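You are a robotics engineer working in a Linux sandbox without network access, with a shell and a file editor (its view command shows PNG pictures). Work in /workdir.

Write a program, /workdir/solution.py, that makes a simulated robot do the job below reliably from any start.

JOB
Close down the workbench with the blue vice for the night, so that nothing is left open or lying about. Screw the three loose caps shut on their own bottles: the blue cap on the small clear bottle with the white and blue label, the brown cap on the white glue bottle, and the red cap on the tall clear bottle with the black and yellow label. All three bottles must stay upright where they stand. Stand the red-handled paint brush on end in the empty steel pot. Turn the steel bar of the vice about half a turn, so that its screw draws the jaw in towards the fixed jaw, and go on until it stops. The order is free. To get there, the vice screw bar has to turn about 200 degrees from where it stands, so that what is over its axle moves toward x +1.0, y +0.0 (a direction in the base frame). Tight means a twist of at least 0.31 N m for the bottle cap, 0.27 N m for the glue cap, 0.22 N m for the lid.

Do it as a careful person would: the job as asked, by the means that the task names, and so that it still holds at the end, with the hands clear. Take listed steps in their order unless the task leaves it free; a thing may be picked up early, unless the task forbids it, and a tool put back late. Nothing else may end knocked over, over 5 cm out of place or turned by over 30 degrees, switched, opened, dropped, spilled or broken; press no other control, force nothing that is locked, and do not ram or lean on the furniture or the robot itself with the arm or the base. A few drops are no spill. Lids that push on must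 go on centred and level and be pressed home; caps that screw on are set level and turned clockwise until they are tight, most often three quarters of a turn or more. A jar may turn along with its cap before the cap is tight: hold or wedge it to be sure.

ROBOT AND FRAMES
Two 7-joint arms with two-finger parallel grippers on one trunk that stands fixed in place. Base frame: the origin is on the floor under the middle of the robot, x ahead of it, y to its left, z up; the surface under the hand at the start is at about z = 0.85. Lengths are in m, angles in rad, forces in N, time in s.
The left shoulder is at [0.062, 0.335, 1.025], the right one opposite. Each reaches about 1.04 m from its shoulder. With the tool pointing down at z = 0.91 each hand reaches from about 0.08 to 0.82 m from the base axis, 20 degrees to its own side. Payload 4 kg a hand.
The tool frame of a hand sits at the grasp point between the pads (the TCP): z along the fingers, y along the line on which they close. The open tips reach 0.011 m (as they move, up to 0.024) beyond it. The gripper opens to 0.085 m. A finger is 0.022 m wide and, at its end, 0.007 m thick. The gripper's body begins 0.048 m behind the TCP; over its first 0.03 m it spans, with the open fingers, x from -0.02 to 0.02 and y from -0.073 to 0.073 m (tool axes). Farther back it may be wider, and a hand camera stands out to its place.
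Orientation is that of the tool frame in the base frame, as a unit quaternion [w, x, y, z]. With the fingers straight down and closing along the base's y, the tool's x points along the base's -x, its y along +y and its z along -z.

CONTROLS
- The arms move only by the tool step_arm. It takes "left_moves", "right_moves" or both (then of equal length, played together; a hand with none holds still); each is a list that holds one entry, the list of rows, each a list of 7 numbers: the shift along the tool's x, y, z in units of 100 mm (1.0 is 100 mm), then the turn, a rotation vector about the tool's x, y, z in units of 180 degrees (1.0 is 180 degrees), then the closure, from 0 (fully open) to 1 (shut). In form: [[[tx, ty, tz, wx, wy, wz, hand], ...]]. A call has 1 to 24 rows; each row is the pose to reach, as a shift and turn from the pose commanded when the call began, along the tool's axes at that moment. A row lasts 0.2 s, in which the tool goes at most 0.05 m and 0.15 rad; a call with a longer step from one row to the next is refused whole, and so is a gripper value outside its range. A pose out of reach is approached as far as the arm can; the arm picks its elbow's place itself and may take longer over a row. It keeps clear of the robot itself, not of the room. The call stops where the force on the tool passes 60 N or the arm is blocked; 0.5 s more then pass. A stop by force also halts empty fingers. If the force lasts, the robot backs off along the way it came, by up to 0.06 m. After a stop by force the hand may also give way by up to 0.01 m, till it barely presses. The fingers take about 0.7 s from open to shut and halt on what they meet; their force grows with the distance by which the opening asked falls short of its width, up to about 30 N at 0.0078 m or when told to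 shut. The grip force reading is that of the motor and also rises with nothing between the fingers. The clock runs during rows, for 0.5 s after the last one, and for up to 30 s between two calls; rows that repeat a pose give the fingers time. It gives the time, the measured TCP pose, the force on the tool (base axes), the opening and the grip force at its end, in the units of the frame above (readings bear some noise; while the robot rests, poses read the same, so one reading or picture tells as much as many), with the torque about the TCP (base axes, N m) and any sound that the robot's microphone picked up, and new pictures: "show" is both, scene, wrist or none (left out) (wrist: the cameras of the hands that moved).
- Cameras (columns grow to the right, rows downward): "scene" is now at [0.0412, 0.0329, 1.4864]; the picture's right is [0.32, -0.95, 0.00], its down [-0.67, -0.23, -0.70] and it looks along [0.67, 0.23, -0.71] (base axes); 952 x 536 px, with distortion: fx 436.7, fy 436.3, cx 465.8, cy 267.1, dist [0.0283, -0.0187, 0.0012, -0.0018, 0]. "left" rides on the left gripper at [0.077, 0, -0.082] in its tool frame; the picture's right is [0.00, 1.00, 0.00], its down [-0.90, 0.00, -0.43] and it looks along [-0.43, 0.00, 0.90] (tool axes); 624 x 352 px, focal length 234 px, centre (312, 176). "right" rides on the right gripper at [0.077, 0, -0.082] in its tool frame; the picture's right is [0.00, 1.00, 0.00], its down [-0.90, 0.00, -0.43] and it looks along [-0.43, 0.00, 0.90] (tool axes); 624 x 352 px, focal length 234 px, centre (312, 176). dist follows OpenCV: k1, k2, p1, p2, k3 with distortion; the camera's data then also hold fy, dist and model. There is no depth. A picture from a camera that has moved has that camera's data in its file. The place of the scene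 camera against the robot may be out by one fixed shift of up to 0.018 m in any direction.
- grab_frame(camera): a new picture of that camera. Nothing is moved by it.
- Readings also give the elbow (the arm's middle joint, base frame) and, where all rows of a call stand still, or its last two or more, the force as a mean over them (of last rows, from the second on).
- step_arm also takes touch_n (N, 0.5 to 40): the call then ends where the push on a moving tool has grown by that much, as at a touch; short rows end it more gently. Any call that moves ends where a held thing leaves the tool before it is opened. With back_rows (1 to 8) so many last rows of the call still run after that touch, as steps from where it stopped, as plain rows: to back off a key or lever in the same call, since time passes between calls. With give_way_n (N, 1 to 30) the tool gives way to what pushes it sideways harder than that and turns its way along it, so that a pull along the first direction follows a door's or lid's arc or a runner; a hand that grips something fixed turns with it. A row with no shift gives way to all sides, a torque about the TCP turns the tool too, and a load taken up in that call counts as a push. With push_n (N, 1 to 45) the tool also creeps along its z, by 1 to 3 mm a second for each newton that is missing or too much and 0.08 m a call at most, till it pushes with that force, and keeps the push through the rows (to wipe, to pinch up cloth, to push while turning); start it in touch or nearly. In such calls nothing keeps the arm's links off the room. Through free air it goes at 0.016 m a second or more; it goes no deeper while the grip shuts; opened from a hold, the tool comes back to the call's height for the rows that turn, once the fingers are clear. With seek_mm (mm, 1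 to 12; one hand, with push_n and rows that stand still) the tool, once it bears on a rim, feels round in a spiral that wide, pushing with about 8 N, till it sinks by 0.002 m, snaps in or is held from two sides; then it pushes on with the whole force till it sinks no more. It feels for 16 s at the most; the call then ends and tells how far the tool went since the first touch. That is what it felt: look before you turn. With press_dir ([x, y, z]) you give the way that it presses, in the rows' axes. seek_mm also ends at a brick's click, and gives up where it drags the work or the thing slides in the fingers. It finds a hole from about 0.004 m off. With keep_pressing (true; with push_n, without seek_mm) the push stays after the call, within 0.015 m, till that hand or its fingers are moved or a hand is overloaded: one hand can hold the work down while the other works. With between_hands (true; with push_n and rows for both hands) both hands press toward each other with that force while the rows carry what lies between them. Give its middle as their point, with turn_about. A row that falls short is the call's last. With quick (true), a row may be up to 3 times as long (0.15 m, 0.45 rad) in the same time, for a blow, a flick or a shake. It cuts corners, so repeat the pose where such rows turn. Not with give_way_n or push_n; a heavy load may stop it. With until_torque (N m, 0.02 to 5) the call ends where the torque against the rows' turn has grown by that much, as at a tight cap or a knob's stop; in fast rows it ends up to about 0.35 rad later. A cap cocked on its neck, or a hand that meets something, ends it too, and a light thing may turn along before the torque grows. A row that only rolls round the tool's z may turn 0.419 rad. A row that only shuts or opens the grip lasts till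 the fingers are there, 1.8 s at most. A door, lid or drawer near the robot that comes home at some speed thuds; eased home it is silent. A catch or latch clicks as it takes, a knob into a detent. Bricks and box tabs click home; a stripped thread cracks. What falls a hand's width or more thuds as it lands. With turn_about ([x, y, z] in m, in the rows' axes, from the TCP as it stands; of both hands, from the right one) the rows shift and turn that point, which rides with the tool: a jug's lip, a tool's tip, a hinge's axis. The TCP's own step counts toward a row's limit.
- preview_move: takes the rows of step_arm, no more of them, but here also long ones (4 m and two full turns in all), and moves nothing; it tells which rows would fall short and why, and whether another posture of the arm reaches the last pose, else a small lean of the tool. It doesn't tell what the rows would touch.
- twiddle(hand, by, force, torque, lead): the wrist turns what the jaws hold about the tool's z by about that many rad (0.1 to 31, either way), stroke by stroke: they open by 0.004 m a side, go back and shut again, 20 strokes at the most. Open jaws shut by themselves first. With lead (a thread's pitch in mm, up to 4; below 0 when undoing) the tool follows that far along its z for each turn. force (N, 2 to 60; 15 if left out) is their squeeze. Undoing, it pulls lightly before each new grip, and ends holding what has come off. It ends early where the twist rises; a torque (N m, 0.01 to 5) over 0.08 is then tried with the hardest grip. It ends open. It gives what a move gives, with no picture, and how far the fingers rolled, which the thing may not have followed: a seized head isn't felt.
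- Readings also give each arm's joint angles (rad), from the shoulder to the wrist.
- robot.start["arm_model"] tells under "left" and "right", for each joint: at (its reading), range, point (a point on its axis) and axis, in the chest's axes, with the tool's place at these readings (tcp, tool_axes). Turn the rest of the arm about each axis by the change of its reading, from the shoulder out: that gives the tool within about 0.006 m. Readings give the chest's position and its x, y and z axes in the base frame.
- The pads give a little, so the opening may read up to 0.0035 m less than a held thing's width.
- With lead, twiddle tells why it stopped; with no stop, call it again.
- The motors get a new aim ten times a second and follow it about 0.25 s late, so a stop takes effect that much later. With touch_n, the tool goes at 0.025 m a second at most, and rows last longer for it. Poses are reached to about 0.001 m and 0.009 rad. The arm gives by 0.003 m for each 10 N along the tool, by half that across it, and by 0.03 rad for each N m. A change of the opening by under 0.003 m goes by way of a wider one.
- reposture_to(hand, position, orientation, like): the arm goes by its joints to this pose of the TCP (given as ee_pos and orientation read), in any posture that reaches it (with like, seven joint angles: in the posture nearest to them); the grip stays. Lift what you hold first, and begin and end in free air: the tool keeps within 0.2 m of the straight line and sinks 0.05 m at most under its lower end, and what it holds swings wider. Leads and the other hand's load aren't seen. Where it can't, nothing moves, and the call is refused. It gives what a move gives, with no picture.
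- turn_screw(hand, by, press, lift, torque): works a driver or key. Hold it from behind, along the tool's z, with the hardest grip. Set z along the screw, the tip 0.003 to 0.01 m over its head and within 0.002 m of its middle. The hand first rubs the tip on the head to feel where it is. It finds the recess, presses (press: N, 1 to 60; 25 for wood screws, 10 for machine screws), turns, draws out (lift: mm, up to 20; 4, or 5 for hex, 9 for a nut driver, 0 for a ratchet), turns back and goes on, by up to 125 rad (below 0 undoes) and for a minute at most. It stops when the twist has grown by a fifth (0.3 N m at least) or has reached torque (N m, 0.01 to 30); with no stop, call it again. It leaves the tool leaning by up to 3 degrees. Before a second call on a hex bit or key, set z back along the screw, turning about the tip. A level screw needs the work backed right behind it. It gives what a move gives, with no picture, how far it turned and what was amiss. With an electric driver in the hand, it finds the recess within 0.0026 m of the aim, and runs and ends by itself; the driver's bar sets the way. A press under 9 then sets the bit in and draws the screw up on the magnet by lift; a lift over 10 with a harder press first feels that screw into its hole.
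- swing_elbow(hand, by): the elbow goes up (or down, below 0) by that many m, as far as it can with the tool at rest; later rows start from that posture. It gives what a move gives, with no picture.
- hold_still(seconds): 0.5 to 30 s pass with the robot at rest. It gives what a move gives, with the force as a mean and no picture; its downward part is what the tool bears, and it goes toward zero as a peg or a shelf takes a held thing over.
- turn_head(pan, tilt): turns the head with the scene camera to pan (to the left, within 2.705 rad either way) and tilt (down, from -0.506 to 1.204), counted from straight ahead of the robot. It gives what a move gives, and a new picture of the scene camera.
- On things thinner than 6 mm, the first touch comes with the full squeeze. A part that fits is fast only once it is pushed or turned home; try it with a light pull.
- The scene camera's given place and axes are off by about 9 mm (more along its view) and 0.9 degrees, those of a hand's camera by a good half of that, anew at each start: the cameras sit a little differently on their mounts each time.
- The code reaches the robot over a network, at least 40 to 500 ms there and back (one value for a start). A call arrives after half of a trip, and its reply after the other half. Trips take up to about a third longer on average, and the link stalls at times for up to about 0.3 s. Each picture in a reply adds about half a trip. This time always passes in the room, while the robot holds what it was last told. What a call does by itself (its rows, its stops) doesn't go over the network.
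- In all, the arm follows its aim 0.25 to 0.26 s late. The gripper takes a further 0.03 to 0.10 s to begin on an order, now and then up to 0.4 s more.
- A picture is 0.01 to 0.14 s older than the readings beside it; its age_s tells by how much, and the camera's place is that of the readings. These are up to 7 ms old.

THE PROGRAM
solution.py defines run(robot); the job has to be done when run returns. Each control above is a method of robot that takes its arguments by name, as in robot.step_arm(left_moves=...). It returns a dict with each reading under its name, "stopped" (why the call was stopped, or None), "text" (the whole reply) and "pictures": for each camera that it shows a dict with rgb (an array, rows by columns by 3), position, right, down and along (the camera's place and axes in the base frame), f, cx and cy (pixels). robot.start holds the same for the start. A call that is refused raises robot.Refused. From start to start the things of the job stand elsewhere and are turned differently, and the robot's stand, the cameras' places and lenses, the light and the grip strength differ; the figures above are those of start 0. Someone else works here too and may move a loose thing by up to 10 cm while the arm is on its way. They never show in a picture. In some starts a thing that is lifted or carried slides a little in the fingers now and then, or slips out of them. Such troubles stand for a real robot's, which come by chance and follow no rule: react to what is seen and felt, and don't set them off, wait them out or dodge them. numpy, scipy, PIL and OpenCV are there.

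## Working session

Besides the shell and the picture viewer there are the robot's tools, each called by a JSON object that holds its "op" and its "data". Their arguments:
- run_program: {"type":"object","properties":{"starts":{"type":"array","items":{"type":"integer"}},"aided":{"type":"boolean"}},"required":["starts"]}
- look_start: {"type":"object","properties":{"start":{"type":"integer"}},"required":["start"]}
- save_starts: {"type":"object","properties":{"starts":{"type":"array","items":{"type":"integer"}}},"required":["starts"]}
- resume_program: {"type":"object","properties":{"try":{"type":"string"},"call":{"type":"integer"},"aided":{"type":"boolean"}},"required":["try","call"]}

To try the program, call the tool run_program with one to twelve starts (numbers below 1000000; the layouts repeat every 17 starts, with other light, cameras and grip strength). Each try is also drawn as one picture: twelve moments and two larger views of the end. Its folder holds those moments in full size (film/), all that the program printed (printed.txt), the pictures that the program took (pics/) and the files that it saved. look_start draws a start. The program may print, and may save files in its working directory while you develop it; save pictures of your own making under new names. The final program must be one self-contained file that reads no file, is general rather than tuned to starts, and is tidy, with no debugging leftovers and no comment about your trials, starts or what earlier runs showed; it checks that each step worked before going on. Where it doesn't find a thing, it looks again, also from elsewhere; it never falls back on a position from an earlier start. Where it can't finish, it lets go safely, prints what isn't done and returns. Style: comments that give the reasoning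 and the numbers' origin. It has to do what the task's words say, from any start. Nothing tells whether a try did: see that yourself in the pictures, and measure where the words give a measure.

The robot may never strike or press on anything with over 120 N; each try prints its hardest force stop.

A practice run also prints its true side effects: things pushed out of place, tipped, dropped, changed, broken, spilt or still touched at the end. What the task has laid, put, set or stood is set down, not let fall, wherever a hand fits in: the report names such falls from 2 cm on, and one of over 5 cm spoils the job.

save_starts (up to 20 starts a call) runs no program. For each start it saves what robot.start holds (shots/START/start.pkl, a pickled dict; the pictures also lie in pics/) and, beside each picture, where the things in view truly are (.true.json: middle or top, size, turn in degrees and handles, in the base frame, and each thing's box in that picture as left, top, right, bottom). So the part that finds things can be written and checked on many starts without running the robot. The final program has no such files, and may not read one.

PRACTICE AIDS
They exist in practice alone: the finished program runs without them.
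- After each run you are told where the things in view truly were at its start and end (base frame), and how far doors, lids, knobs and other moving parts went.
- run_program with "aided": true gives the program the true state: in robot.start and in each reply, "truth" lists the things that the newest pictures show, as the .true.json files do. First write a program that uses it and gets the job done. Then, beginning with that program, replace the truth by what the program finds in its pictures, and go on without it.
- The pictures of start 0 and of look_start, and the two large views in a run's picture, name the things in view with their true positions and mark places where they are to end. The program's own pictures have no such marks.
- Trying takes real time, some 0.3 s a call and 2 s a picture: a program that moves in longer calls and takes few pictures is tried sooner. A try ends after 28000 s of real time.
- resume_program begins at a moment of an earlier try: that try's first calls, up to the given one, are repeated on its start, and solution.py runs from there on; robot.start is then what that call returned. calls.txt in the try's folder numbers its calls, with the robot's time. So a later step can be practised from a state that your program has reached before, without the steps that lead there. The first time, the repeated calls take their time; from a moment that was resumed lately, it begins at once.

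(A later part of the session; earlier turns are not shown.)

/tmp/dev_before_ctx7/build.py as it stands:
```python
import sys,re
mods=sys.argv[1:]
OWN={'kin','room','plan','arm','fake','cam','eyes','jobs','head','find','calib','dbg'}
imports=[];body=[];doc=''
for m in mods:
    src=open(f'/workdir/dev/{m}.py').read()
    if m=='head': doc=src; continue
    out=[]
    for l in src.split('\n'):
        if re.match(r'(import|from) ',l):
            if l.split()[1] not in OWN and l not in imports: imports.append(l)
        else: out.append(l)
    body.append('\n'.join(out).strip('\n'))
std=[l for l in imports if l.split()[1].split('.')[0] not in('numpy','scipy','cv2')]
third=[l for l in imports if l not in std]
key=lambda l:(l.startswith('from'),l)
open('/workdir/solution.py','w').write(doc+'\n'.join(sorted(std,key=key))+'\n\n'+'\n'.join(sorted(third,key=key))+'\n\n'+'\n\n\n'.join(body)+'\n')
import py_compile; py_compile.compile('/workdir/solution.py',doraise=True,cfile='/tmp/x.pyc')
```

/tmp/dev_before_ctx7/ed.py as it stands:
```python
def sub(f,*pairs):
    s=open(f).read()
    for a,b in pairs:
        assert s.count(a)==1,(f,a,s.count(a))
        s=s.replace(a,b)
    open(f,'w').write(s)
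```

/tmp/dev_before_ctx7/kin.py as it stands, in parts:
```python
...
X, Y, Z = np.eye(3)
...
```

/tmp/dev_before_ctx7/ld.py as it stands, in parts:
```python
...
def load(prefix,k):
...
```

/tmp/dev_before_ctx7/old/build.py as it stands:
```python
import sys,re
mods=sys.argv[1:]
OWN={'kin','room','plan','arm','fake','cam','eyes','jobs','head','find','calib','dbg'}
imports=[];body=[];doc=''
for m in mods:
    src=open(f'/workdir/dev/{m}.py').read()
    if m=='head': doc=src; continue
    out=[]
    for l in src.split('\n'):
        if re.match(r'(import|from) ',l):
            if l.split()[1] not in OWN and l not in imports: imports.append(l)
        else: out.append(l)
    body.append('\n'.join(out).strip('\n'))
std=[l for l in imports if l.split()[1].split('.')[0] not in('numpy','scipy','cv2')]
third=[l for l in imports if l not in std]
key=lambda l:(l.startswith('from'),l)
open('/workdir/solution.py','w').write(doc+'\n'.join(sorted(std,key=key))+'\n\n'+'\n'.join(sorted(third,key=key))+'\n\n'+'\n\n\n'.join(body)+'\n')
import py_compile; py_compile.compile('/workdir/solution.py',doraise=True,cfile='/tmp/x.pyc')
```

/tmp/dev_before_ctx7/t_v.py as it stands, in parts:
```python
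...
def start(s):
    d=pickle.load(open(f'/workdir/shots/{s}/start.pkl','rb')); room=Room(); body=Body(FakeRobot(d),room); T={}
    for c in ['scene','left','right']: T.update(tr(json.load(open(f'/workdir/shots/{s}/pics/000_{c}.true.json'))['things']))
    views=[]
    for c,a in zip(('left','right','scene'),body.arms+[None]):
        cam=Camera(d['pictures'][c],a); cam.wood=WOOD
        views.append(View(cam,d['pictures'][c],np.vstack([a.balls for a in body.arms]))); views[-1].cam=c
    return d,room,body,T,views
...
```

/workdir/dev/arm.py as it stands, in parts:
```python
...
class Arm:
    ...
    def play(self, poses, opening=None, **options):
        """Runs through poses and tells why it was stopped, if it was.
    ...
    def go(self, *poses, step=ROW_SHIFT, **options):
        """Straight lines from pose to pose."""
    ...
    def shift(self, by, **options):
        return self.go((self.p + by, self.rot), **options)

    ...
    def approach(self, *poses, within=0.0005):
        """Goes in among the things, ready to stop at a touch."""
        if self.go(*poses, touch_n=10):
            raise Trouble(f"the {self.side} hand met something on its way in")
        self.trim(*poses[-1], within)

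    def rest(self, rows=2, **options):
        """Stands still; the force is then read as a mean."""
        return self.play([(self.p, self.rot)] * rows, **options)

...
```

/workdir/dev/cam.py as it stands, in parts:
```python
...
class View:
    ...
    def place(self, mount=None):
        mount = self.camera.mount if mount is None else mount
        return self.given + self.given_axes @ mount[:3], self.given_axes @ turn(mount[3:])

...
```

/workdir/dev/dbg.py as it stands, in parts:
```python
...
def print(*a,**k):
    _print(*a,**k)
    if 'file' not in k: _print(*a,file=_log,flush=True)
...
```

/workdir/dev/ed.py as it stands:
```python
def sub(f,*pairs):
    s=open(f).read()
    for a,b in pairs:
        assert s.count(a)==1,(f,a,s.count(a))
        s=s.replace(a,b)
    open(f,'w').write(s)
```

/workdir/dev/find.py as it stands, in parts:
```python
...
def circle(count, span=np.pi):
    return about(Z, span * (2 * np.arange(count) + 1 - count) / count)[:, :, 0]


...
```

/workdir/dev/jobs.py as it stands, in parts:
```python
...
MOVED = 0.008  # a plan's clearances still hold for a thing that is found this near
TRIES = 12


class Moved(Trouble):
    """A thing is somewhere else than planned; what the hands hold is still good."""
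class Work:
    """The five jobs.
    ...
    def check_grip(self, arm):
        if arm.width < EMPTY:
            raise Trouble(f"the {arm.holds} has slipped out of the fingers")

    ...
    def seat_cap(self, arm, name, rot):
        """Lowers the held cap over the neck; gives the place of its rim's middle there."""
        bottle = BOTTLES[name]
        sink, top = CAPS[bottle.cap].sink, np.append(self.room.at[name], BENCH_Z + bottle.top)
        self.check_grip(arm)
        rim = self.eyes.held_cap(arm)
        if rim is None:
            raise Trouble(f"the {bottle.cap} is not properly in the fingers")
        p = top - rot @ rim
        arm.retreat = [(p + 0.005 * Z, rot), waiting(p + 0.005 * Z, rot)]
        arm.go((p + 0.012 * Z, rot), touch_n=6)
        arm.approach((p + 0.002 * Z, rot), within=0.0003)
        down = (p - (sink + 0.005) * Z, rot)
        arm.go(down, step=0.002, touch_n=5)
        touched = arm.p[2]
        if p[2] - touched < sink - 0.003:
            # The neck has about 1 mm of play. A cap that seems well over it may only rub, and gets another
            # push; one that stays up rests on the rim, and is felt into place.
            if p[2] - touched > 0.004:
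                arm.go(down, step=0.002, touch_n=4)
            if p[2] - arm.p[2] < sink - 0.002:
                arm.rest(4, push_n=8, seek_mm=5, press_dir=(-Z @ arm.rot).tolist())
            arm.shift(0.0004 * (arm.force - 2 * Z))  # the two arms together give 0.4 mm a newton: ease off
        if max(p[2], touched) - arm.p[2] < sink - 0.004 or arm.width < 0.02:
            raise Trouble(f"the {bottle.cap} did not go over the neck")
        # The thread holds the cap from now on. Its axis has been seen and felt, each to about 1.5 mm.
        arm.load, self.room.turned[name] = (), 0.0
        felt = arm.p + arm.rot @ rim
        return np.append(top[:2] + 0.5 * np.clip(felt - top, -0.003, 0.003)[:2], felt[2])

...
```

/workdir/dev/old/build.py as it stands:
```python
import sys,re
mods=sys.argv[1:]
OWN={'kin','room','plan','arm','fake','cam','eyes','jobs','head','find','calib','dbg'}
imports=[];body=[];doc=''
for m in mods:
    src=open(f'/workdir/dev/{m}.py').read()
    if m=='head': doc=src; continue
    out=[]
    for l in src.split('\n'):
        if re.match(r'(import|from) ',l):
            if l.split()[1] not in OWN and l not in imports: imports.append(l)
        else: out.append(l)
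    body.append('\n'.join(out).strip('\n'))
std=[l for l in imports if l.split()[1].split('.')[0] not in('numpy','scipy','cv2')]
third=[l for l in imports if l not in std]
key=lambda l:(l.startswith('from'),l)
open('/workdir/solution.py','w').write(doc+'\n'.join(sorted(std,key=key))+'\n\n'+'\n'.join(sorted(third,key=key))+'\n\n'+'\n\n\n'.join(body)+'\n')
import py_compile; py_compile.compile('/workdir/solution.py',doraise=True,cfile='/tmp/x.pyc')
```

View /workdir/dev/v.jpg

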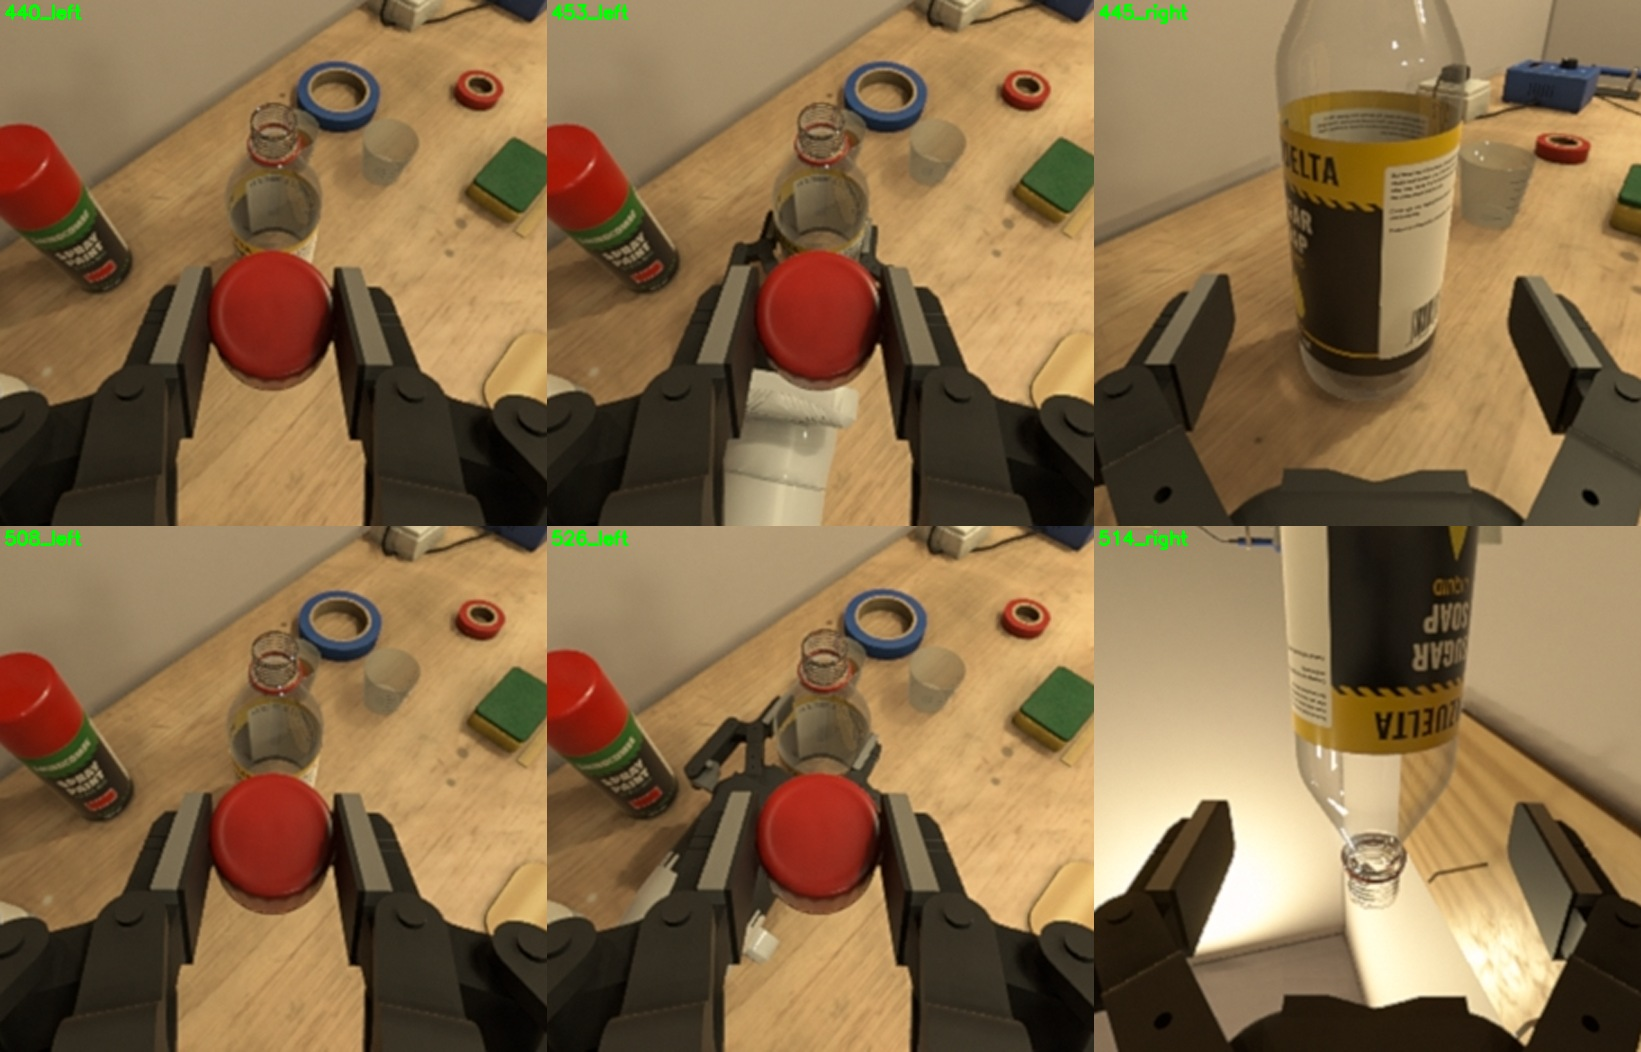

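```bash
cd /workdir/dev; cat > ../solution.py <<'E'
import numpy as np
from scipy.spatial.transform import Rotation
def run(robot):
    def show(r,tag):
        print(tag,'L',r['left_ee_pos'],'F',r['left_ft_force'],'M',r['left_moment'],'w',r['left_grip_width'],'| R',r['right_ee_pos'],'F',r['right_ft_force'],'w',r['right_grip_width'])
    def truth():
        for c in ('left','right','scene'):
            for t in robot.grab_frame(camera=c).get('truth') or []:
                if t['name'] in('lid','sugar soap bottle') and t['size'][0]!=0.066: print(c,t['name'],t['centre'],'tilt',t.get('tilt'),t.get('foot_top_z'))
    r=robot.start; show(r,'start'); print(r.get('stopped')); truth()
    rot=Rotation.from_quat(np.roll(r['left_orientation'],-1)).as_matrix(); print('tool z',rot[:,2])
    r=robot.step_arm(left_moves=[[[0,0,0,0,0,0,1.0]]*4],push_n=8,seek_mm=5,press_dir=(-np.array([0,0,1.])@rot).tolist())
    show(r,'seek'); print(r['text'][:400]); truth()
E
```

```text
(no output)
```

{"op": "resume_program", "data": {"try": "037_start221", "call": 421, "aided": true}}

```text
start 221: the program ran to its end; ended at 777 s after 7 calls; force stops 0; side effects: white spirit is still touched; white spirit/cap is still touched; picture: runs/038_start221/film.png
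truly, at the start (base frame, m): alcohol bottle middle [0.608, 0.326, 0.924], turned -96.0 degrees; round glue bottle middle [0.333, 0.087, 0.914], turned 128.0 degrees; sugar soap bottle middle [0.878, 0.257, 0.971], turned -116.0 degrees; paint brush middle [0.568, -0.082, 0.856], turned -150.0 degrees; brush pot middle [0.887, -0.064, 0.89], turned 179.0 degrees; foam model stand middle [1.565, -1.512, 0.943], turned -90.0 degrees; vice screw bar middle [0.38, -0.198, 0.896], turned to 200.0 degrees (shut 0.0, open 200.0); vice jaw middle [0.38, -0.124, 0.92], slid to 0.0033 (shut 0.0, open 0.08); wood stain tin middle [0.45, 0.375, 0.909], turned -10.0 degrees; glue cap middle [0.544, 0.07, 0.858], turned -90.0 degrees
truly, at the end (base frame, m): alcohol bottle middle [0.608, 0.326, 0.924], turned -96.0 degrees; round glue bottle middle [0.334, 0.087, 0.914], turned 129.0 degrees; sugar soap bottle middle [0.878, 0.254, 0.972], turned -117.0 degrees; paint brush middle [0.568, -0.082, 0.856], turned -150.0 degrees; brush pot middle [0.887, -0.064, 0.89], turned 179.0 degrees; foam model stand middle [1.565, -1.512, 0.943], turned -90.0 degrees; vice screw bar middle [0.38, -0.198, 0.896], turned to 200.0 degrees (shut 0.0, open 200.0); lid middle [0.875, 0.249, 1.104], turned -66.0 degrees; resin cup middle [1.0, 0.35, 0.88], turned -90.0 degrees; spray can middle [0.75, 0.395, 0.939], turned -10.0 degrees; lid middle [0.75, 0.395, 1.023], turned -10.0 degrees; measuring cup middle [1.07, 0.26, 0.88], turned -90.0 degrees; masking tape middle [1.12, 0.375, 0.862], turned -90.0 degrees; plywood former middle [0.974, -0.005, 0.853], turned 0.0 degrees; sponge middle [1.16, 0.135, 0.866]; mixing stick middle [1.18, 0.09, 0.851], turned -90.0 degrees
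truly, parts that move: vice screw bar turns from 0 (shut) to 200 (open) degrees: 200 at the start, 200 to 200 on the way, 200 at the end; vice jaw slides from 0 (shut) to 80 (open) mm: 3.3 at the start, 3.3 to 3.3 on the way, 3.3 at the end
start L [0.8694, 0.2462, 1.1168] F [-0.2, -0.2, 0.9] M [0.02, -0.02, 0.0] w 0.0345 | R [0.8786, 0.2571, 0.9497] F [0.6, -0.2, -0.3] w 0.075
stopped in row 5 (left hand): the force on the tool changed by as much as was asked; the commanded pose now lies on the row's line, as far along as the tool got
left sugar soap bottle [0.878, 0.257, 0.971] tilt 0 [0.85, 1.093]
left lid [0.878, 0.255, 1.104] tilt 3 [1.091, 1.116]
right sugar soap bottle [0.878, 0.257, 0.971] tilt 0 [0.85, 1.093]
right lid [0.878, 0.255, 1.104] tilt 3 [1.091, 1.116]
scene sugar soap bottle [0.878, 0.257, 0.971] tilt 0 [0.85, 1.093]
scene lid [0.878, 0.255, 1.104] tilt 3 [1.091, 1.116]
tool z [ 0.59456659  0.58454924 -0.55208039]
seek L [0.8668, 0.2408, 1.1166] F [1.6, 5.7, 7.7] M [0.31, -0.05, -0.02] w 0.0345 | R [0.8779, 0.2548, 0.9502] F [-3.3, -6.5, -0.4] w 0.075
time_s: 775.7
left_ee_pos: [0.8668, 0.2408, 1.1166]
left_orientation: [-0.182, 0.813, 0.335, 0.439]
left_ft_force: [1.6, 5.7, 7.7]
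left_mean force: [-0.65, 0.22, 7.76]
left_moment: [0.31, -0.05, -0.02]
left_grip_width: 0.0345
left_grip_force: 29.6
left_joint angles: [0.515, 1.112, 0.883, 0.281, 0.056, 1.332, -1.058]
left_elbow: [0.3936, 0.1502, 1.2059]
right_ee_pos: [0.8779, 0.2548, 0.9502]
right_
left sugar soap bottle [0.878, 0.254, 0.972] tilt 1 [0.85, 1.094]
left lid [0.875, 0.249, 1.104] tilt 4 [1.091, 1.116]
right sugar soap bottle [0.878, 0.254, 0.972] tilt 1 [0.85, 1.094]
right lid [0.875, 0.249, 1.104] tilt 4 [1.091, 1.116]
scene sugar soap bottle [0.878, 0.254, 0.972] tilt 1 [0.85, 1.094]
scene lid [0.875, 0.249, 1.104] tilt 4 [1.091, 1.116]
```

```bash
cd /workdir/dev; cp ../solution.py e11.py; cp final_v3.py ../solution.py
```

```text
(no output)
```

```bash
cd /workdir/dev; export OMP_NUM_THREADS=1; mkdir -p bak9; cp head.py kin.py room.py plan.py arm.py cam.py find.py eyes.py jobs.py bak9/; grep -n "def spread" -A6 *.py | head -20; grep -n "def circle" -A5 find.py cam.py kin.py; python3 - <<'E'
from ed import sub
sub('jobs.py',
("""TRIES = 12
""","""TRIES = 12
# Where a cap is tried on its neck, nearest first. That has about 1 mm of play, which a honeycomb of 1.8 mm cannot miss.
HOPS = np.vstack([0 * Z, 0.0018 * circle(6), 0.0034 * circle(12)])
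"""),
("""        arm.approach((p + 0.002 * Z, rot), within=0.0003)
        down = (p - (sink + 0.005) * Z, rot)
        arm.go(down, step=0.002, touch_n=5)
        touched = arm.p[2]
        if p[2] - touched < sink - 0.003:
            # The neck has about 1 mm of play. A cap that seems well over it may only rub, and gets another
            # push; one that stays up rests on the rim, and is felt into place.
            if p[2] - touched > 0.004:
                arm.go(down, step=0.002, touch_n=4)
            if p[2] - arm.p[2] < sink - 0.002:
                arm.rest(4, push_n=8, seek_mm=5, press_dir=(-Z @ arm.rot).tolist())
            arm.shift(0.0004 * (arm.force - 2 * Z))  # the two arms together give 0.4 mm a newton: ease off
        if max(p[2], touched) - arm.p[2] < sink - 0.004 or arm.width < 0.02:
""","""        level = p[2]  # of the TCP with the cap on the bottle's rim
        for hop in HOPS:
            arm.approach((np.append(p[:2], level + 0.002) + hop, rot), within=0.0003)
            down = (p + hop - (sink + 0.005) * Z, rot)
            arm.go(down, step=0.002, touch_n=5)
            self.check_grip(arm)
            level = max(level, arm.p[2])
            if level - arm.p[2] > 0.004:
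                break
            # It rests on the rim. Sliding it from there would drag the neck along, so it is lifted first.
            arm.shift((level + 0.002 - arm.p[2]) * Z, touch_n=10)
        if 0.004 < level - arm.p[2] < sink - 0.003:
            # Half way down it may only rub, and gets another push; if that does not do, it is felt into place.
            arm.go(down, step=0.002, touch_n=4)
            if level - arm.p[2] < sink - 0.002:
                arm.rest(4, push_n=8, seek_mm=5, press_dir=(-Z @ arm.rot).tolist())
            arm.shift(0.0004 * (arm.force - 2 * Z))  # the two arms together give 0.4 mm a newton: ease off
        if level - arm.p[2] < sink - 0.004 or arm.width < 0.02:
"""))
E
cat dbg.py | head -80; cat build.py
```

```text
final_v1.py:1481:def spread(*spans):
final_v1.py-1482-    """All combinations of values from -span to span, for each (span, step)."""
final_v1.py-1483-    return np.array(list(product(*(step * np.arange(-int(span / step), int(span / step) + 1) for span, step in spans))))
final_v1.py-1484-
final_v1.py-1485-
final_v1.py-1486-def search(match, tries, step, pose=standing, doubt=0.0):
final_v1.py-1487-    """The best fit that can be reached from tries, which lie step apart; gives it and its score.
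--
final_v2.py:1481:def spread(*spans):
final_v2.py-1482-    """All combinations of values from -span to span, for each (span, step)."""
final_v2.py-1483-    return np.array(list(product(*(step * np.arange(-int(span / step), int(span / step) + 1) for span, step in spans))))
final_v2.py-1484-
final_v2.py-1485-
final_v2.py-1486-def search(match, tries, step, pose=standing, doubt=0.0):
final_v2.py-1487-    """The best fit that can be reached from tries, which lie step apart; gives it and its score.
--
final_v3.py:1539:def spread(*spans):
final_v3.py-1540-    """All combinations of values from -span to span, for each (span, step)."""
final_v3.py-1541-    return np.array(list(product(*(step * np.arange(-int(span / step), int(span / step) + 1) for span, step in spans))))
final_v3.py-1542-
find.py:18:def circle(count, span=np.pi):
find.py-19-    return about(Z, span * (2 * np.arange(count) + 1 - count) / count)[:, :, 0]
find.py-20-
find.py-21-
find.py-22-def sides(colour, radii, heights, weight=1.0):
find.py-23-    """The left and right outline; from the usual distances the line of sight grazes at about 83 degrees."""
import time as _time, pickle as _pickle
np.set_printoptions(precision=4,suppress=True,linewidth=170)
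TNAMES={'alcohol bottle':'small bottle','round glue bottle':'glue bottle','sugar soap bottle':'tall bottle','brush pot':'pot','glue cap':'brown cap','bottle cap':'blue cap','lid':'red cap','wood stain tin':'tin','spray can':'spray can','paint brush':'brush','vice screw bar':'vice'}
_log=open('log.txt','w'); _T={}; _N=[0]; _tag=['start']
def _p(*a,**k): print(*a,**k,file=_log,flush=True)
_print=print
def print(*a,**k):
    _print(*a,**k)
    if 'file' not in k: _print(*a,file=_log,flush=True)
def desc(b):
    if b is None: return 'NONE'
    dg=lambda a:int(round(np.degrees(wrap(a))))
    return f"sc {b.score:.1f} turn {b.turner.side} yaw {dg(b.turn.yaw)} lean {dg(b.turn.lean)} roll {dg(b.turn.roll)} stroke {dg(b.stroke)} gap {b.gap*1000:.0f} | hold yaw {dg(b.hold.yaw)} lean {dg(b.hold.lean)} roll {dg(b.hold.roll)} h {b.hold.height} in {b.hold.inset} gap {b.hold.gap*1000:.0f}"
def _trace(cls,names,tag=False):
    for n in names:
        def mk(f,n):
            def g(self,*a,**k):
                t=_time.time(); words=[x for x in a if isinstance(x,str)]
                if tag: _tag.append(' '.join([n]+words))
                try: r=f(self,*a,**k)
                except Trouble as e:
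                    _p(f'  !{n}: {e}'); raise
                finally:
                    if tag: _tag.pop()
                b=self.body; arm=next((x for x in (self,*a) if isinstance(x,Arm)),None)
                _p(f"  {n} {words} t={b.reply['time_s']} real={_time.time()-t:.0f} v{_N[0]-1}",*( (arm.side,arm.p,'w',arm.width) if arm else ()),desc(r) if n=='ready_cap' else len(r) if isinstance(r,list) else r)
                return r
            return g
        setattr(cls,n,mk(getattr(cls,n),n))
_trace(Work,['lower','drag_brush','fetch_cap','lay_cap','ready_cap','hold_bottle','seat_cap','screw_cap','push_bar','fetch_brush','lay_brush'])
_trace(Eyes,['survey','tour','look_at','glance','pinpoint','held_cap','held_brush','capped','potted','bar_angle','tell_ends'],True)
_note=Body.note
def _n(self,reply):
    r=_note(self,reply)
    if reply.get('stopped'): _p('    stop:',reply['time_s'],reply['stopped'][:110],[(a.force,a.p.round(3)) for a in self.arms if a.holds] if 'left the tool' in reply['stopped'] else '')
    extra=[l for l in reply['text'].split('\n') if not l.startswith(('left_','right_','chest','head','time','right joints','left joints','stopped'))]
    if extra and any(extra): _p('    text:',reply['time_s'],' | '.join(extra)[:260])
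    return r
Body.note=_n
_tw=Arm.twist
_last=[None]
def _t(self,c):
    r=_tw(self,c)
    if _last[0]!=self.body.reply['time_s']: _p(f'[{r:.2f}]',end='')
    _last[0]=self.body.reply['time_s']; return r
Arm.twist=_t
_views=Eyes.views
def _place(n,t):
    if n=='vice': return np.array([*t['centre'][:2],np.arctan2(t['axis'][0],-t['axis'][1])])
    return np.array([*t['centre'][:2],np.radians(t['yaw'])]) if n=='brush' else np.array(t['centre'][:2])
def _v(self,reply,held=None):
    for t in reply.get('truth') or []:
        n=TNAMES.get(t['name'])
        if n is None or (n=='red cap' and t['size'][0]>.05): continue
        if n in _T and n in self.room.at and n!='vice' and np.linalg.norm(_place(n,t)[:2]-_place(n,_T[n])[:2])>.004 and np.linalg.norm(_place(n,t)[:2]-self.room.at[n][:2])>.004:
            _p('   MOVED',n,_place(n,_T[n]),_place(n,t),'t',self.body.reply['time_s'],[a.p for a in self.body.arms])
        _T[n]=t
    rec=dict(tag=_tag[-1],pictures=reply['pictures'],truth=reply.get('truth'),reply={k:v for k,v in self.body.reply.items() if k not in('pictures','truth')},holds=[a.holds for a in self.body.arms],
             at=dict(self.room.at),lie=dict(self.room.lie),cams={k:(c.mount,c.wood) for k,c in self.cameras.items()},styles=[a.source and dict(vars(a.source),pose=vars(a.source.pose)) for a in self.body.arms],loads=[a.load for a in self.body.arms])
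    _pickle.dump(rec,open(f'v{_N[0]:03d}.pkl','wb')); _N[0]+=1
    return _views(self,reply,held)
Eyes.views=_v
_search=search; _S=[]
def search(match,*a,**k):
    r=_search(match,*a,**k); _S.append(f'{r[1]:.2f}'); return r
def _fit(n):
    f=getattr(Eyes,n)
    def g(self,name,views,*a,**k):
        _S.clear(); r=f(self,name,views,*a,**k)
        err=(wrap(self.room.at[name]-_place(name,_T[name]))*1000).round(1) if name in _T and name in self.room.at else ''
        if n=='hunt' or _tag[-1]!='glance' or not r or (len(err) and np.abs(err[:2]).max()>2.5): _p(f'      {n} {name} {len(views)}v s={"/".join(_S)} {r} err {err}',*(['lie',self.room.lie[name][:,2],'true tilt',_T.get(name,{}).get('tilt')] if name in CAPS and (self.room.lie[name][2,2]<.5 or _T.get(name,{}).get('tilt',0)>20) else []))
        return r
    setattr(Eyes,n,g)
_fit('confirm'); _fit('hunt')
_cal=calibrate
def calibrate(views,room):
    r=_cal(views,room); _p('  calibrate',[(c.mount*1000).round(1) for c in dict.fromkeys(v.camera for v in views)]); return r
def _tb(n):
    f=getattr(Work,n)
    def g(self,*a):
import sys,re
mods=sys.argv[1:]
OWN={'kin','room','plan','arm','fake','cam','eyes','jobs','head','find','calib','dbg','e9'}
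imports=[];body=[];doc=''
for m in mods:
    src=open(f'/workdir/dev/{m}.py').read()
    if m=='head': doc=src; continue
    out=[]
    for l in src.split('\n'):
        if re.match(r'(import|from) ',l):
            if l.split()[1] not in OWN and l not in imports: imports.append(l)
        else: out.append(l)
    body.append('\n'.join(out).strip('\n'))
merged={}
for l in imports:
    k,_,v=l.partition(' import ') if l.startswith('from') else (l,'','')
    merged.setdefault(k,[]).append(v)
imports=[k+' import '+', '.join(sorted(v)) if k.startswith('from') else k for k,v in merged.items()]
std=[l for l in imports if l.split()[1].split('.')[0] not in('numpy','scipy','cv2')]
third=[l for l in imports if l not in std]
key=lambda l:(l.startswith('from'),l)
open('/workdir/solution.py','w').write(doc+'\n'.join(sorted(std,key=key))+'\n\n'+'\n'.join(sorted(third,key=key))+'\n\n'+'\n\n\n'.join(body)+'\n')
import py_compile; py_compile.compile('/workdir/solution.py',doraise=True,cfile='/tmp/x.pyc')
```

```bash
cd /workdir/dev; export OMP_NUM_THREADS=1; python3 - <<'E'
from ed import sub
sub('jobs.py',("# Where a cap is tried on its neck, nearest first. That has about 1 mm of play, which a honeycomb of 1.8 mm cannot miss.\n",
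"# Where a cap is tried on its neck, nearest first. It goes over from about 1.2 mm off, so they lie 1.8 mm apart.\n"))
E
cat > e12.py <<'E'
import pickle
def run(robot):
    S=pickle.load(open('/workdir/shots/100/start.pkl','rb'))
    robot.start.setdefault('arm_model',S['arm_model']); robot.start['pictures']=S['pictures']
    work=Work(robot); arm=work.arms[0]; name='tall bottle'
    def truth():
        for t in robot.grab_frame(camera='left').get('truth') or []:
            if t['name'] in('lid','sugar soap bottle') and t['size'][0]!=0.066: print(t['name'],t['centre'],'tilt',t.get('tilt'))
    rot=arm.rot; work.room.at[name]=np.array([.878,.257]); top=np.array([.878,.257,1.093])
    rim=(top-arm.p-np.array(OFF))@rot
    work.eyes.held_cap=lambda arm:rim; arm.holds='red cap'; arm.opening=0.0; work.arms[1].opening=0.0
    go=arm.go
    def g(*a,**k):
        r=go(*a,**k)
        if k.get('step')==0.002: print('t',work.body.reply['time_s'],arm.p,arm.force)
        return r
    arm.go=g
    try: print(work.seat_cap(arm,name,rot))
    except Trouble as e: print(e)
    truth()
OFF=(0,0,0)
E
python3 build.py kin room plan arm cam find eyes jobs e12
```

```text
(no output)
```

{"op": "resume_program", "data": {"try": "037_start221", "call": 421, "aided": true}}

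```text
start 221: the program ran to its end; ended at 897 s after 135 calls; force stops 0; side effects: white spirit is still touched; white spirit/cap is still touched; picture: runs/039_start221/film.png
truly, at the start (base frame, m): alcohol bottle middle [0.608, 0.326, 0.924], turned -96.0 degrees; round glue bottle middle [0.333, 0.087, 0.914], turned 128.0 degrees; sugar soap bottle middle [0.878, 0.257, 0.971], turned -116.0 degrees; paint brush middle [0.568, -0.082, 0.856], turned -150.0 degrees; brush pot middle [0.887, -0.064, 0.89], turned 179.0 degrees; foam model stand middle [1.565, -1.512, 0.943], turned -90.0 degrees; vice screw bar middle [0.38, -0.198, 0.896], turned to 200.0 degrees (shut 0.0, open 200.0); vice jaw middle [0.38, -0.124, 0.92], slid to 0.0033 (shut 0.0, open 0.08); wood stain tin middle [0.45, 0.375, 0.909], turned -10.0 degrees; glue cap middle [0.544, 0.07, 0.858], turned -90.0 degrees
truly, at the end (base frame, m): alcohol bottle middle [0.608, 0.326, 0.924], turned -96.0 degrees; round glue bottle middle [0.334, 0.087, 0.914], turned 129.0 degrees; sugar soap bottle middle [0.878, 0.257, 0.972], turned -116.0 degrees; paint brush middle [0.568, -0.082, 0.856], turned -150.0 degrees; brush pot middle [0.887, -0.064, 0.89], turned 179.0 degrees; foam model stand middle [1.565, -1.512, 0.943], turned -90.0 degrees; vice screw bar middle [0.38, -0.198, 0.896], turned to 200.0 degrees (shut 0.0, open 200.0); lid middle [0.874, 0.253, 1.107], turned -61.0 degrees; resin cup middle [1.0, 0.35, 0.88], turned -90.0 degrees; spray can middle [0.75, 0.395, 0.939], turned -10.0 degrees; lid middle [0.75, 0.395, 1.023], turned -10.0 degrees; measuring cup middle [1.07, 0.26, 0.88], turned -90.0 degrees; masking tape middle [1.12,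 0.375, 0.862], turned -90.0 degrees; plywood former middle [0.974, -0.005, 0.853], turned 0.0 degrees; sponge middle [1.16, 0.135, 0.866]; mixing stick middle [1.18, 0.09, 0.851], turned -90.0 degrees
truly, parts that move: vice screw bar turns from 0 (shut) to 200 (open) degrees: 200 at the start, 200 to 200 on the way, 200 at the end; vice jaw slides from 0 (shut) to 80 (open) mm: 3.3 at the start, 3.3 to 3.3 on the way, 3.3 at the end
t 765.6 [0.8692 0.2469 1.1162] [-0.5  0.8  0.1]
t 772.8 [0.8681 0.2462 1.1165] [-0.6  0.4  1.7]
t 779.7 [0.8695 0.2437 1.1171] [ 0.1 -0.5  1.3]
t 786.6 [0.8707 0.2459 1.118 ] [-0.1  0.1  1.2]
t 793.5 [0.871  0.2483 1.1181] [ 0.4 -0.6  1.2]
t 800.7 [0.8682 0.2475 1.1166] [-0.1  0.6  1. ]
t 808.1 [0.8668 0.2474 1.1164] [ 0.2 -0.6  0.8]
t 815.3 [0.8651 0.2449 1.1166] [-1.  -0.6  0.4]
t 822.8 [0.8673 0.2445 1.1165] [-0.3  0.1  0.7]
t 830.1 [0.8679 0.2422 1.117 ] [-0.1  0.4  1.5]
t 837.9 [0.8697 0.242  1.1175] [ 0.7 -0.7  0.8]
t 845.0 [0.8711 0.243  1.1177] [0.7 0.4 1.6]
t 852.5 [0.8718 0.2442 1.1176] [ 0.4 -0.2  0.7]
t 859.5 [0.8728 0.2467 1.1178] [ 0.3 -0.9  2.3]
t 866.7 [0.8711 0.2479 1.1178] [-0.7 -0.8  0.3]
t 873.9 [0.8699 0.2505 1.118 ] [-0.2 -0.1  1.1]
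t 881.2 [0.8687 0.2486 1.1157] [ 0.7 -0.8  0.5]
t 888.8 [0.8673 0.2482 1.1165] [0.  1.3 1.6]
t 896.0 [0.8657 0.2468 1.1167] [ 0.2 -0.4  1.1]
the red cap did not go over the neck
sugar soap bottle [0.878, 0.257, 0.972] tilt 0
lid [0.874, 0.253, 1.106] tilt 4
```

```bash
cd /workdir/dev; export OMP_NUM_THREADS=1; cat > e13.py <<'E'
import pickle
def run(robot):
    S=pickle.load(open('/workdir/shots/100/start.pkl','rb'))
    robot.start.setdefault('arm_model',S['arm_model']); robot.start['pictures']=S['pictures']
    work=Work(robot); arm=work.arms[0]; arm.opening=0.0; work.arms[1].opening=0.0
    def truth():
        for t in robot.grab_frame(camera='left').get('truth') or []:
            if t['name'] in('lid','sugar soap bottle') and t['size'][0]!=0.066: print(t['name'],t['centre'],'tilt',t.get('tilt'))
    p,rot=arm.p,arm.rot
    for push,mm,off in VARIANTS:
        arm.shift(0.004*Z); arm.approach((p+off+0.002*Z,rot),within=0.0003); arm.go((p+off-0.02*Z,rot),step=0.002,touch_n=5); a=arm.p; t=work.body.reply['time_s']
        arm.rest(4,push_n=push,seek_mm=mm,press_dir=(-Z@arm.rot).tolist()); r=work.body.reply
        print(push,mm,a,'->',arm.p,arm.force,r.get('left_mean force'),'%.0fs'%(r['time_s']-t),[l for l in r['text'].split('\n') if not l.startswith(('left','right','chest','head','time'))])
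        if p[2]-arm.p[2]>0.004: break
    truth()
VARIANTS=[(3,5,0*Z),(3,8,0*Z),(8,8,0*Z)]
E
python3 build.py kin room plan arm cam find eyes jobs e13
```

```text
(no output)
```

{"op": "resume_program", "data": {"try": "037_start221", "call": 421, "aided": true}}

```text
start 221: the program ran to its end; ended at 769 s after 9 calls; force stops 0; side effects: white spirit is still touched; white spirit/cap is still touched; picture: runs/040_start221/film.png
truly, at the start (base frame, m): alcohol bottle middle [0.608, 0.326, 0.924], turned -96.0 degrees; round glue bottle middle [0.333, 0.087, 0.914], turned 128.0 degrees; sugar soap bottle middle [0.878, 0.257, 0.971], turned -116.0 degrees; paint brush middle [0.568, -0.082, 0.856], turned -150.0 degrees; brush pot middle [0.887, -0.064, 0.89], turned 179.0 degrees; foam model stand middle [1.565, -1.512, 0.943], turned -90.0 degrees; vice screw bar middle [0.38, -0.198, 0.896], turned to 200.0 degrees (shut 0.0, open 200.0); vice jaw middle [0.38, -0.124, 0.92], slid to 0.0033 (shut 0.0, open 0.08); wood stain tin middle [0.45, 0.375, 0.909], turned -10.0 degrees; glue cap middle [0.544, 0.07, 0.858], turned -90.0 degrees
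truly, at the end (base frame, m): alcohol bottle middle [0.608, 0.326, 0.924], turned -96.0 degrees; round glue bottle middle [0.334, 0.087, 0.914], turned 129.0 degrees; sugar soap bottle middle [0.879, 0.257, 0.972], turned -116.0 degrees; paint brush middle [0.568, -0.082, 0.856], turned -150.0 degrees; brush pot middle [0.887, -0.064, 0.89], turned 179.0 degrees; foam model stand middle [1.565, -1.512, 0.943], turned -90.0 degrees; vice screw bar middle [0.38, -0.198, 0.896], turned to 200.0 degrees (shut 0.0, open 200.0); lid middle [0.878, 0.256, 1.09], turned -63.0 degrees; resin cup middle [1.0, 0.35, 0.88], turned -90.0 degrees; spray can middle [0.75, 0.395, 0.939], turned -10.0 degrees; lid middle [0.75, 0.395, 1.023], turned -10.0 degrees; measuring cup middle [1.07, 0.26, 0.88], turned -90.0 degrees; masking tape middle [1.12, 0.375, 0.862], turned -90.0 degrees; plywood former middle [0.974, -0.005, 0.853], turned 0.0 degrees; sponge middle [1.16, 0.135, 0.866]; mixing stick middle [1.18, 0.09, 0.851], turned -90.0 degrees
truly, parts that move: vice screw bar turns from 0 (shut) to 200 (open) degrees: 200 at the start, 200 to 200 on the way, 200 at the end; vice jaw slides from 0 (shut) to 80 (open) mm: 3.3 at the start, 3.3 to 3.3 on the way, 3.3 at the end
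3 5 [0.8698 0.2471 1.1165] -> [0.8697 0.248  1.1027] [-0.3  0.7  1.1] [0.44, 0.12, 0.9] 3s ['the left tool went since the first touch: [0.0001, 0.0005, -0.014]', 'stopped in row 4 (left hand): it sank and bears again, or is held from two sides; the commanded pose is now the measured one']
sugar soap bottle [0.879, 0.257, 0.972] tilt 0
lid [0.878, 0.256, 1.09] tilt 5
```

```bash
cd /workdir/dev; export OMP_NUM_THREADS=1; sed -i 's/^VARIANTS=.*/VARIANTS=[(3,7,np.array([0,-.0012,0])),(3,10,np.array([0,-.0012,0])),(2,5,np.array([0,-.0012,0]))]/' e13.py; python3 build.py kin room plan arm cam find eyes jobs e13
```

```text
(no output)
```

{"op": "resume_program", "data": {"try": "037_start221", "call": 421}}

```text
start 221: the program ran to its end; ended at 774 s after 9 calls; force stops 0; side effects: white spirit is still touched; white spirit/cap is still touched; picture: runs/041_start221/film.png
truly, at the start (base frame, m): alcohol bottle middle [0.608, 0.326, 0.924], turned -96.0 degrees; round glue bottle middle [0.333, 0.087, 0.914], turned 128.0 degrees; sugar soap bottle middle [0.878, 0.257, 0.971], turned -116.0 degrees; paint brush middle [0.568, -0.082, 0.856], turned -150.0 degrees; brush pot middle [0.887, -0.064, 0.89], turned 179.0 degrees; foam model stand middle [1.565, -1.512, 0.943], turned -90.0 degrees; vice screw bar middle [0.38, -0.198, 0.896], turned to 200.0 degrees (shut 0.0, open 200.0); vice jaw middle [0.38, -0.124, 0.92], slid to 0.0033 (shut 0.0, open 0.08); wood stain tin middle [0.45, 0.375, 0.909], turned -10.0 degrees; glue cap middle [0.544, 0.07, 0.858], turned -90.0 degrees
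truly, at the end (base frame, m): alcohol bottle middle [0.608, 0.326, 0.924], turned -96.0 degrees; round glue bottle middle [0.334, 0.087, 0.914], turned 129.0 degrees; sugar soap bottle middle [0.878, 0.257, 0.972], turned -116.0 degrees; paint brush middle [0.568, -0.082, 0.856], turned -150.0 degrees; brush pot middle [0.887, -0.064, 0.89], turned 179.0 degrees; foam model stand middle [1.565, -1.512, 0.943], turned -90.0 degrees; vice screw bar middle [0.38, -0.198, 0.896], turned to 200.0 degrees (shut 0.0, open 200.0); lid middle [0.878, 0.258, 1.089], turned -66.0 degrees; resin cup middle [1.0, 0.35, 0.88], turned -90.0 degrees; spray can middle [0.75, 0.395, 0.939], turned -10.0 degrees; lid middle [0.75, 0.395, 1.023], turned -10.0 degrees; measuring cup middle [1.07, 0.26, 0.88], turned -90.0 degrees; masking tape middle [1.12, 0.375, 0.862], turned -90.0 degrees; plywood former middle [0.974, -0.005, 0.853], turned 0.0 degrees; sponge middle [1.16, 0.135, 0.866]; mixing stick middle [1.18, 0.09, 0.851], turned -90.0 degrees
truly, parts that move: vice screw bar turns from 0 (shut) to 200 (open) degrees: 200 at the start, 200 to 200 on the way, 200 at the end; vice jaw slides from 0 (shut) to 80 (open) mm: 3.3 at the start, 3.3 to 3.3 on the way, 3.3 at the end
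3 7 [0.869  0.2459 1.1165] -> [0.8694 0.2496 1.1023] [ 0.1 -0.4  0.5] [-0.31, -0.25, 2.26] 9s ['the left tool went since the first touch: [0.0001, 0.0035, -0.014]', 'stopped in row 4 (left hand): it sank and bears again, or is held from two sides; the commanded pose is now the measured one']
```

```bash
cd /workdir/dev; export OMP_NUM_THREADS=1; sed -i 's/\[0,-.0012,0\]/[.0035,.0023,0]/g' e13.py; python3 build.py kin room plan arm cam find eyes jobs e13
```

```text
(no output)
```

{"op": "resume_program", "data": {"try": "037_start221", "call": 421}}

```text
start 221: the program ran to its end; ended at 777 s after 9 calls; force stops 0; side effects: white spirit is still touched; white spirit/cap is still touched; picture: runs/042_start221/film.png
truly, at the start (base frame, m): alcohol bottle middle [0.608, 0.326, 0.924], turned -96.0 degrees; round glue bottle middle [0.333, 0.087, 0.914], turned 128.0 degrees; sugar soap bottle middle [0.878, 0.257, 0.971], turned -116.0 degrees; paint brush middle [0.568, -0.082, 0.856], turned -150.0 degrees; brush pot middle [0.887, -0.064, 0.89], turned 179.0 degrees; foam model stand middle [1.565, -1.512, 0.943], turned -90.0 degrees; vice screw bar middle [0.38, -0.198, 0.896], turned to 200.0 degrees (shut 0.0, open 200.0); vice jaw middle [0.38, -0.124, 0.92], slid to 0.0033 (shut 0.0, open 0.08); wood stain tin middle [0.45, 0.375, 0.909], turned -10.0 degrees; glue cap middle [0.544, 0.07, 0.858], turned -90.0 degrees
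truly, at the end (base frame, m): alcohol bottle middle [0.608, 0.326, 0.924], turned -96.0 degrees; round glue bottle middle [0.334, 0.087, 0.914], turned 129.0 degrees; sugar soap bottle middle [0.878, 0.257, 0.972], turned -116.0 degrees; paint brush middle [0.568, -0.082, 0.856], turned -150.0 degrees; brush pot middle [0.887, -0.064, 0.89], turned 179.0 degrees; foam model stand middle [1.565, -1.512, 0.943], turned -90.0 degrees; vice screw bar middle [0.38, -0.198, 0.896], turned to 200.0 degrees (shut 0.0, open 200.0); lid middle [0.878, 0.258, 1.089], turned -66.0 degrees; resin cup middle [1.0, 0.35, 0.88], turned -90.0 degrees; spray can middle [0.75, 0.395, 0.939], turned -10.0 degrees; lid middle [0.75, 0.395, 1.023], turned -10.0 degrees; measuring cup middle [1.07, 0.26, 0.88], turned -90.0 degrees; masking tape middle [1.12, 0.375, 0.862], turned -90.0 degrees; plywood former middle [0.974, -0.005, 0.853], turned 0.0 degrees; sponge middle [1.16, 0.135, 0.866]; mixing stick middle [1.18, 0.09, 0.851], turned -90.0 degrees
truly, parts that move: vice screw bar turns from 0 (shut) to 200 (open) degrees: 200 at the start, 200 to 200 on the way, 200 at the end; vice jaw slides from 0 (shut) to 80 (open) mm: 3.3 at the start, 3.3 to 3.3 on the way, 3.3 at the end
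3 7 [0.8721 0.2483 1.1178] -> [0.8695 0.2496 1.1025] [-0.6 -0.6  0.9] [0.04, -0.51, 2.42] 12s ['the left tool went since the first touch: [-0.0033, 0.0011, -0.0154]', 'stopped in row 4 (left hand): it sank and bears again, or is held from two sides; the commanded pose is now the measured one']
```

```bash
cd /workdir/dev; export OMP_NUM_THREADS=1; sed -i 's/\[.0035,.0023,0\]/[-.003,.0035,0]/g' e13.py; python3 build.py kin room plan arm cam find eyes jobs e13
```

```text
(no output)
```

{"op": "resume_program", "data": {"try": "037_start221", "call": 421}}

```text
start 221: the program ran to its end; ended at 784 s after 9 calls; force stops 0; side effects: white spirit is still touched; white spirit/cap is still touched; picture: runs/043_start221/film.png
truly, at the start (base frame, m): alcohol bottle middle [0.608, 0.326, 0.924], turned -96.0 degrees; round glue bottle middle [0.333, 0.087, 0.914], turned 128.0 degrees; sugar soap bottle middle [0.878, 0.257, 0.971], turned -116.0 degrees; paint brush middle [0.568, -0.082, 0.856], turned -150.0 degrees; brush pot middle [0.887, -0.064, 0.89], turned 179.0 degrees; foam model stand middle [1.565, -1.512, 0.943], turned -90.0 degrees; vice screw bar middle [0.38, -0.198, 0.896], turned to 200.0 degrees (shut 0.0, open 200.0); vice jaw middle [0.38, -0.124, 0.92], slid to 0.0033 (shut 0.0, open 0.08); wood stain tin middle [0.45, 0.375, 0.909], turned -10.0 degrees; glue cap middle [0.544, 0.07, 0.858], turned -90.0 degrees
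truly, at the end (base frame, m): alcohol bottle middle [0.608, 0.326, 0.924], turned -96.0 degrees; round glue bottle middle [0.334, 0.087, 0.914], turned 129.0 degrees; sugar soap bottle middle [0.879, 0.257, 0.972], turned -116.0 degrees; paint brush middle [0.568, -0.082, 0.856], turned -150.0 degrees; brush pot middle [0.887, -0.064, 0.89], turned 179.0 degrees; foam model stand middle [1.565, -1.512, 0.943], turned -90.0 degrees; vice screw bar middle [0.38, -0.198, 0.896], turned to 200.0 degrees (shut 0.0, open 200.0); lid middle [0.88, 0.257, 1.09], turned -66.0 degrees; resin cup middle [1.0, 0.35, 0.88], turned -90.0 degrees; spray can middle [0.75, 0.395, 0.939], turned -10.0 degrees; lid middle [0.75, 0.395, 1.023], turned -10.0 degrees; measuring cup middle [1.07, 0.26, 0.88], turned -90.0 degrees; masking tape middle [1.12, 0.375, 0.862], turned -90.0 degrees; plywood former middle [0.974, -0.005, 0.853], turned 0.0 degrees; sponge middle [1.16, 0.135, 0.866]; mixing stick middle [1.18, 0.09, 0.851], turned -90.0 degrees
truly, parts that move: vice screw bar turns from 0 (shut) to 200 (open) degrees: 200 at the start, 200 to 200 on the way, 200 at the end; vice jaw slides from 0 (shut) to 80 (open) mm: 3.3 at the start, 3.3 to 3.3 on the way, 3.3 at the end
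3 7 [0.867  0.2492 1.1172] -> [0.8714 0.2477 1.1025] [0.7 0.3 1. ] [-0.59, -0.11, 2.69] 19s ['the left tool went since the first touch: [0.0037, -0.002, -0.0147]', 'stopped in row 4 (left hand): it sank and bears again, or is held from two sides; the commanded pose is now the measured one']
```

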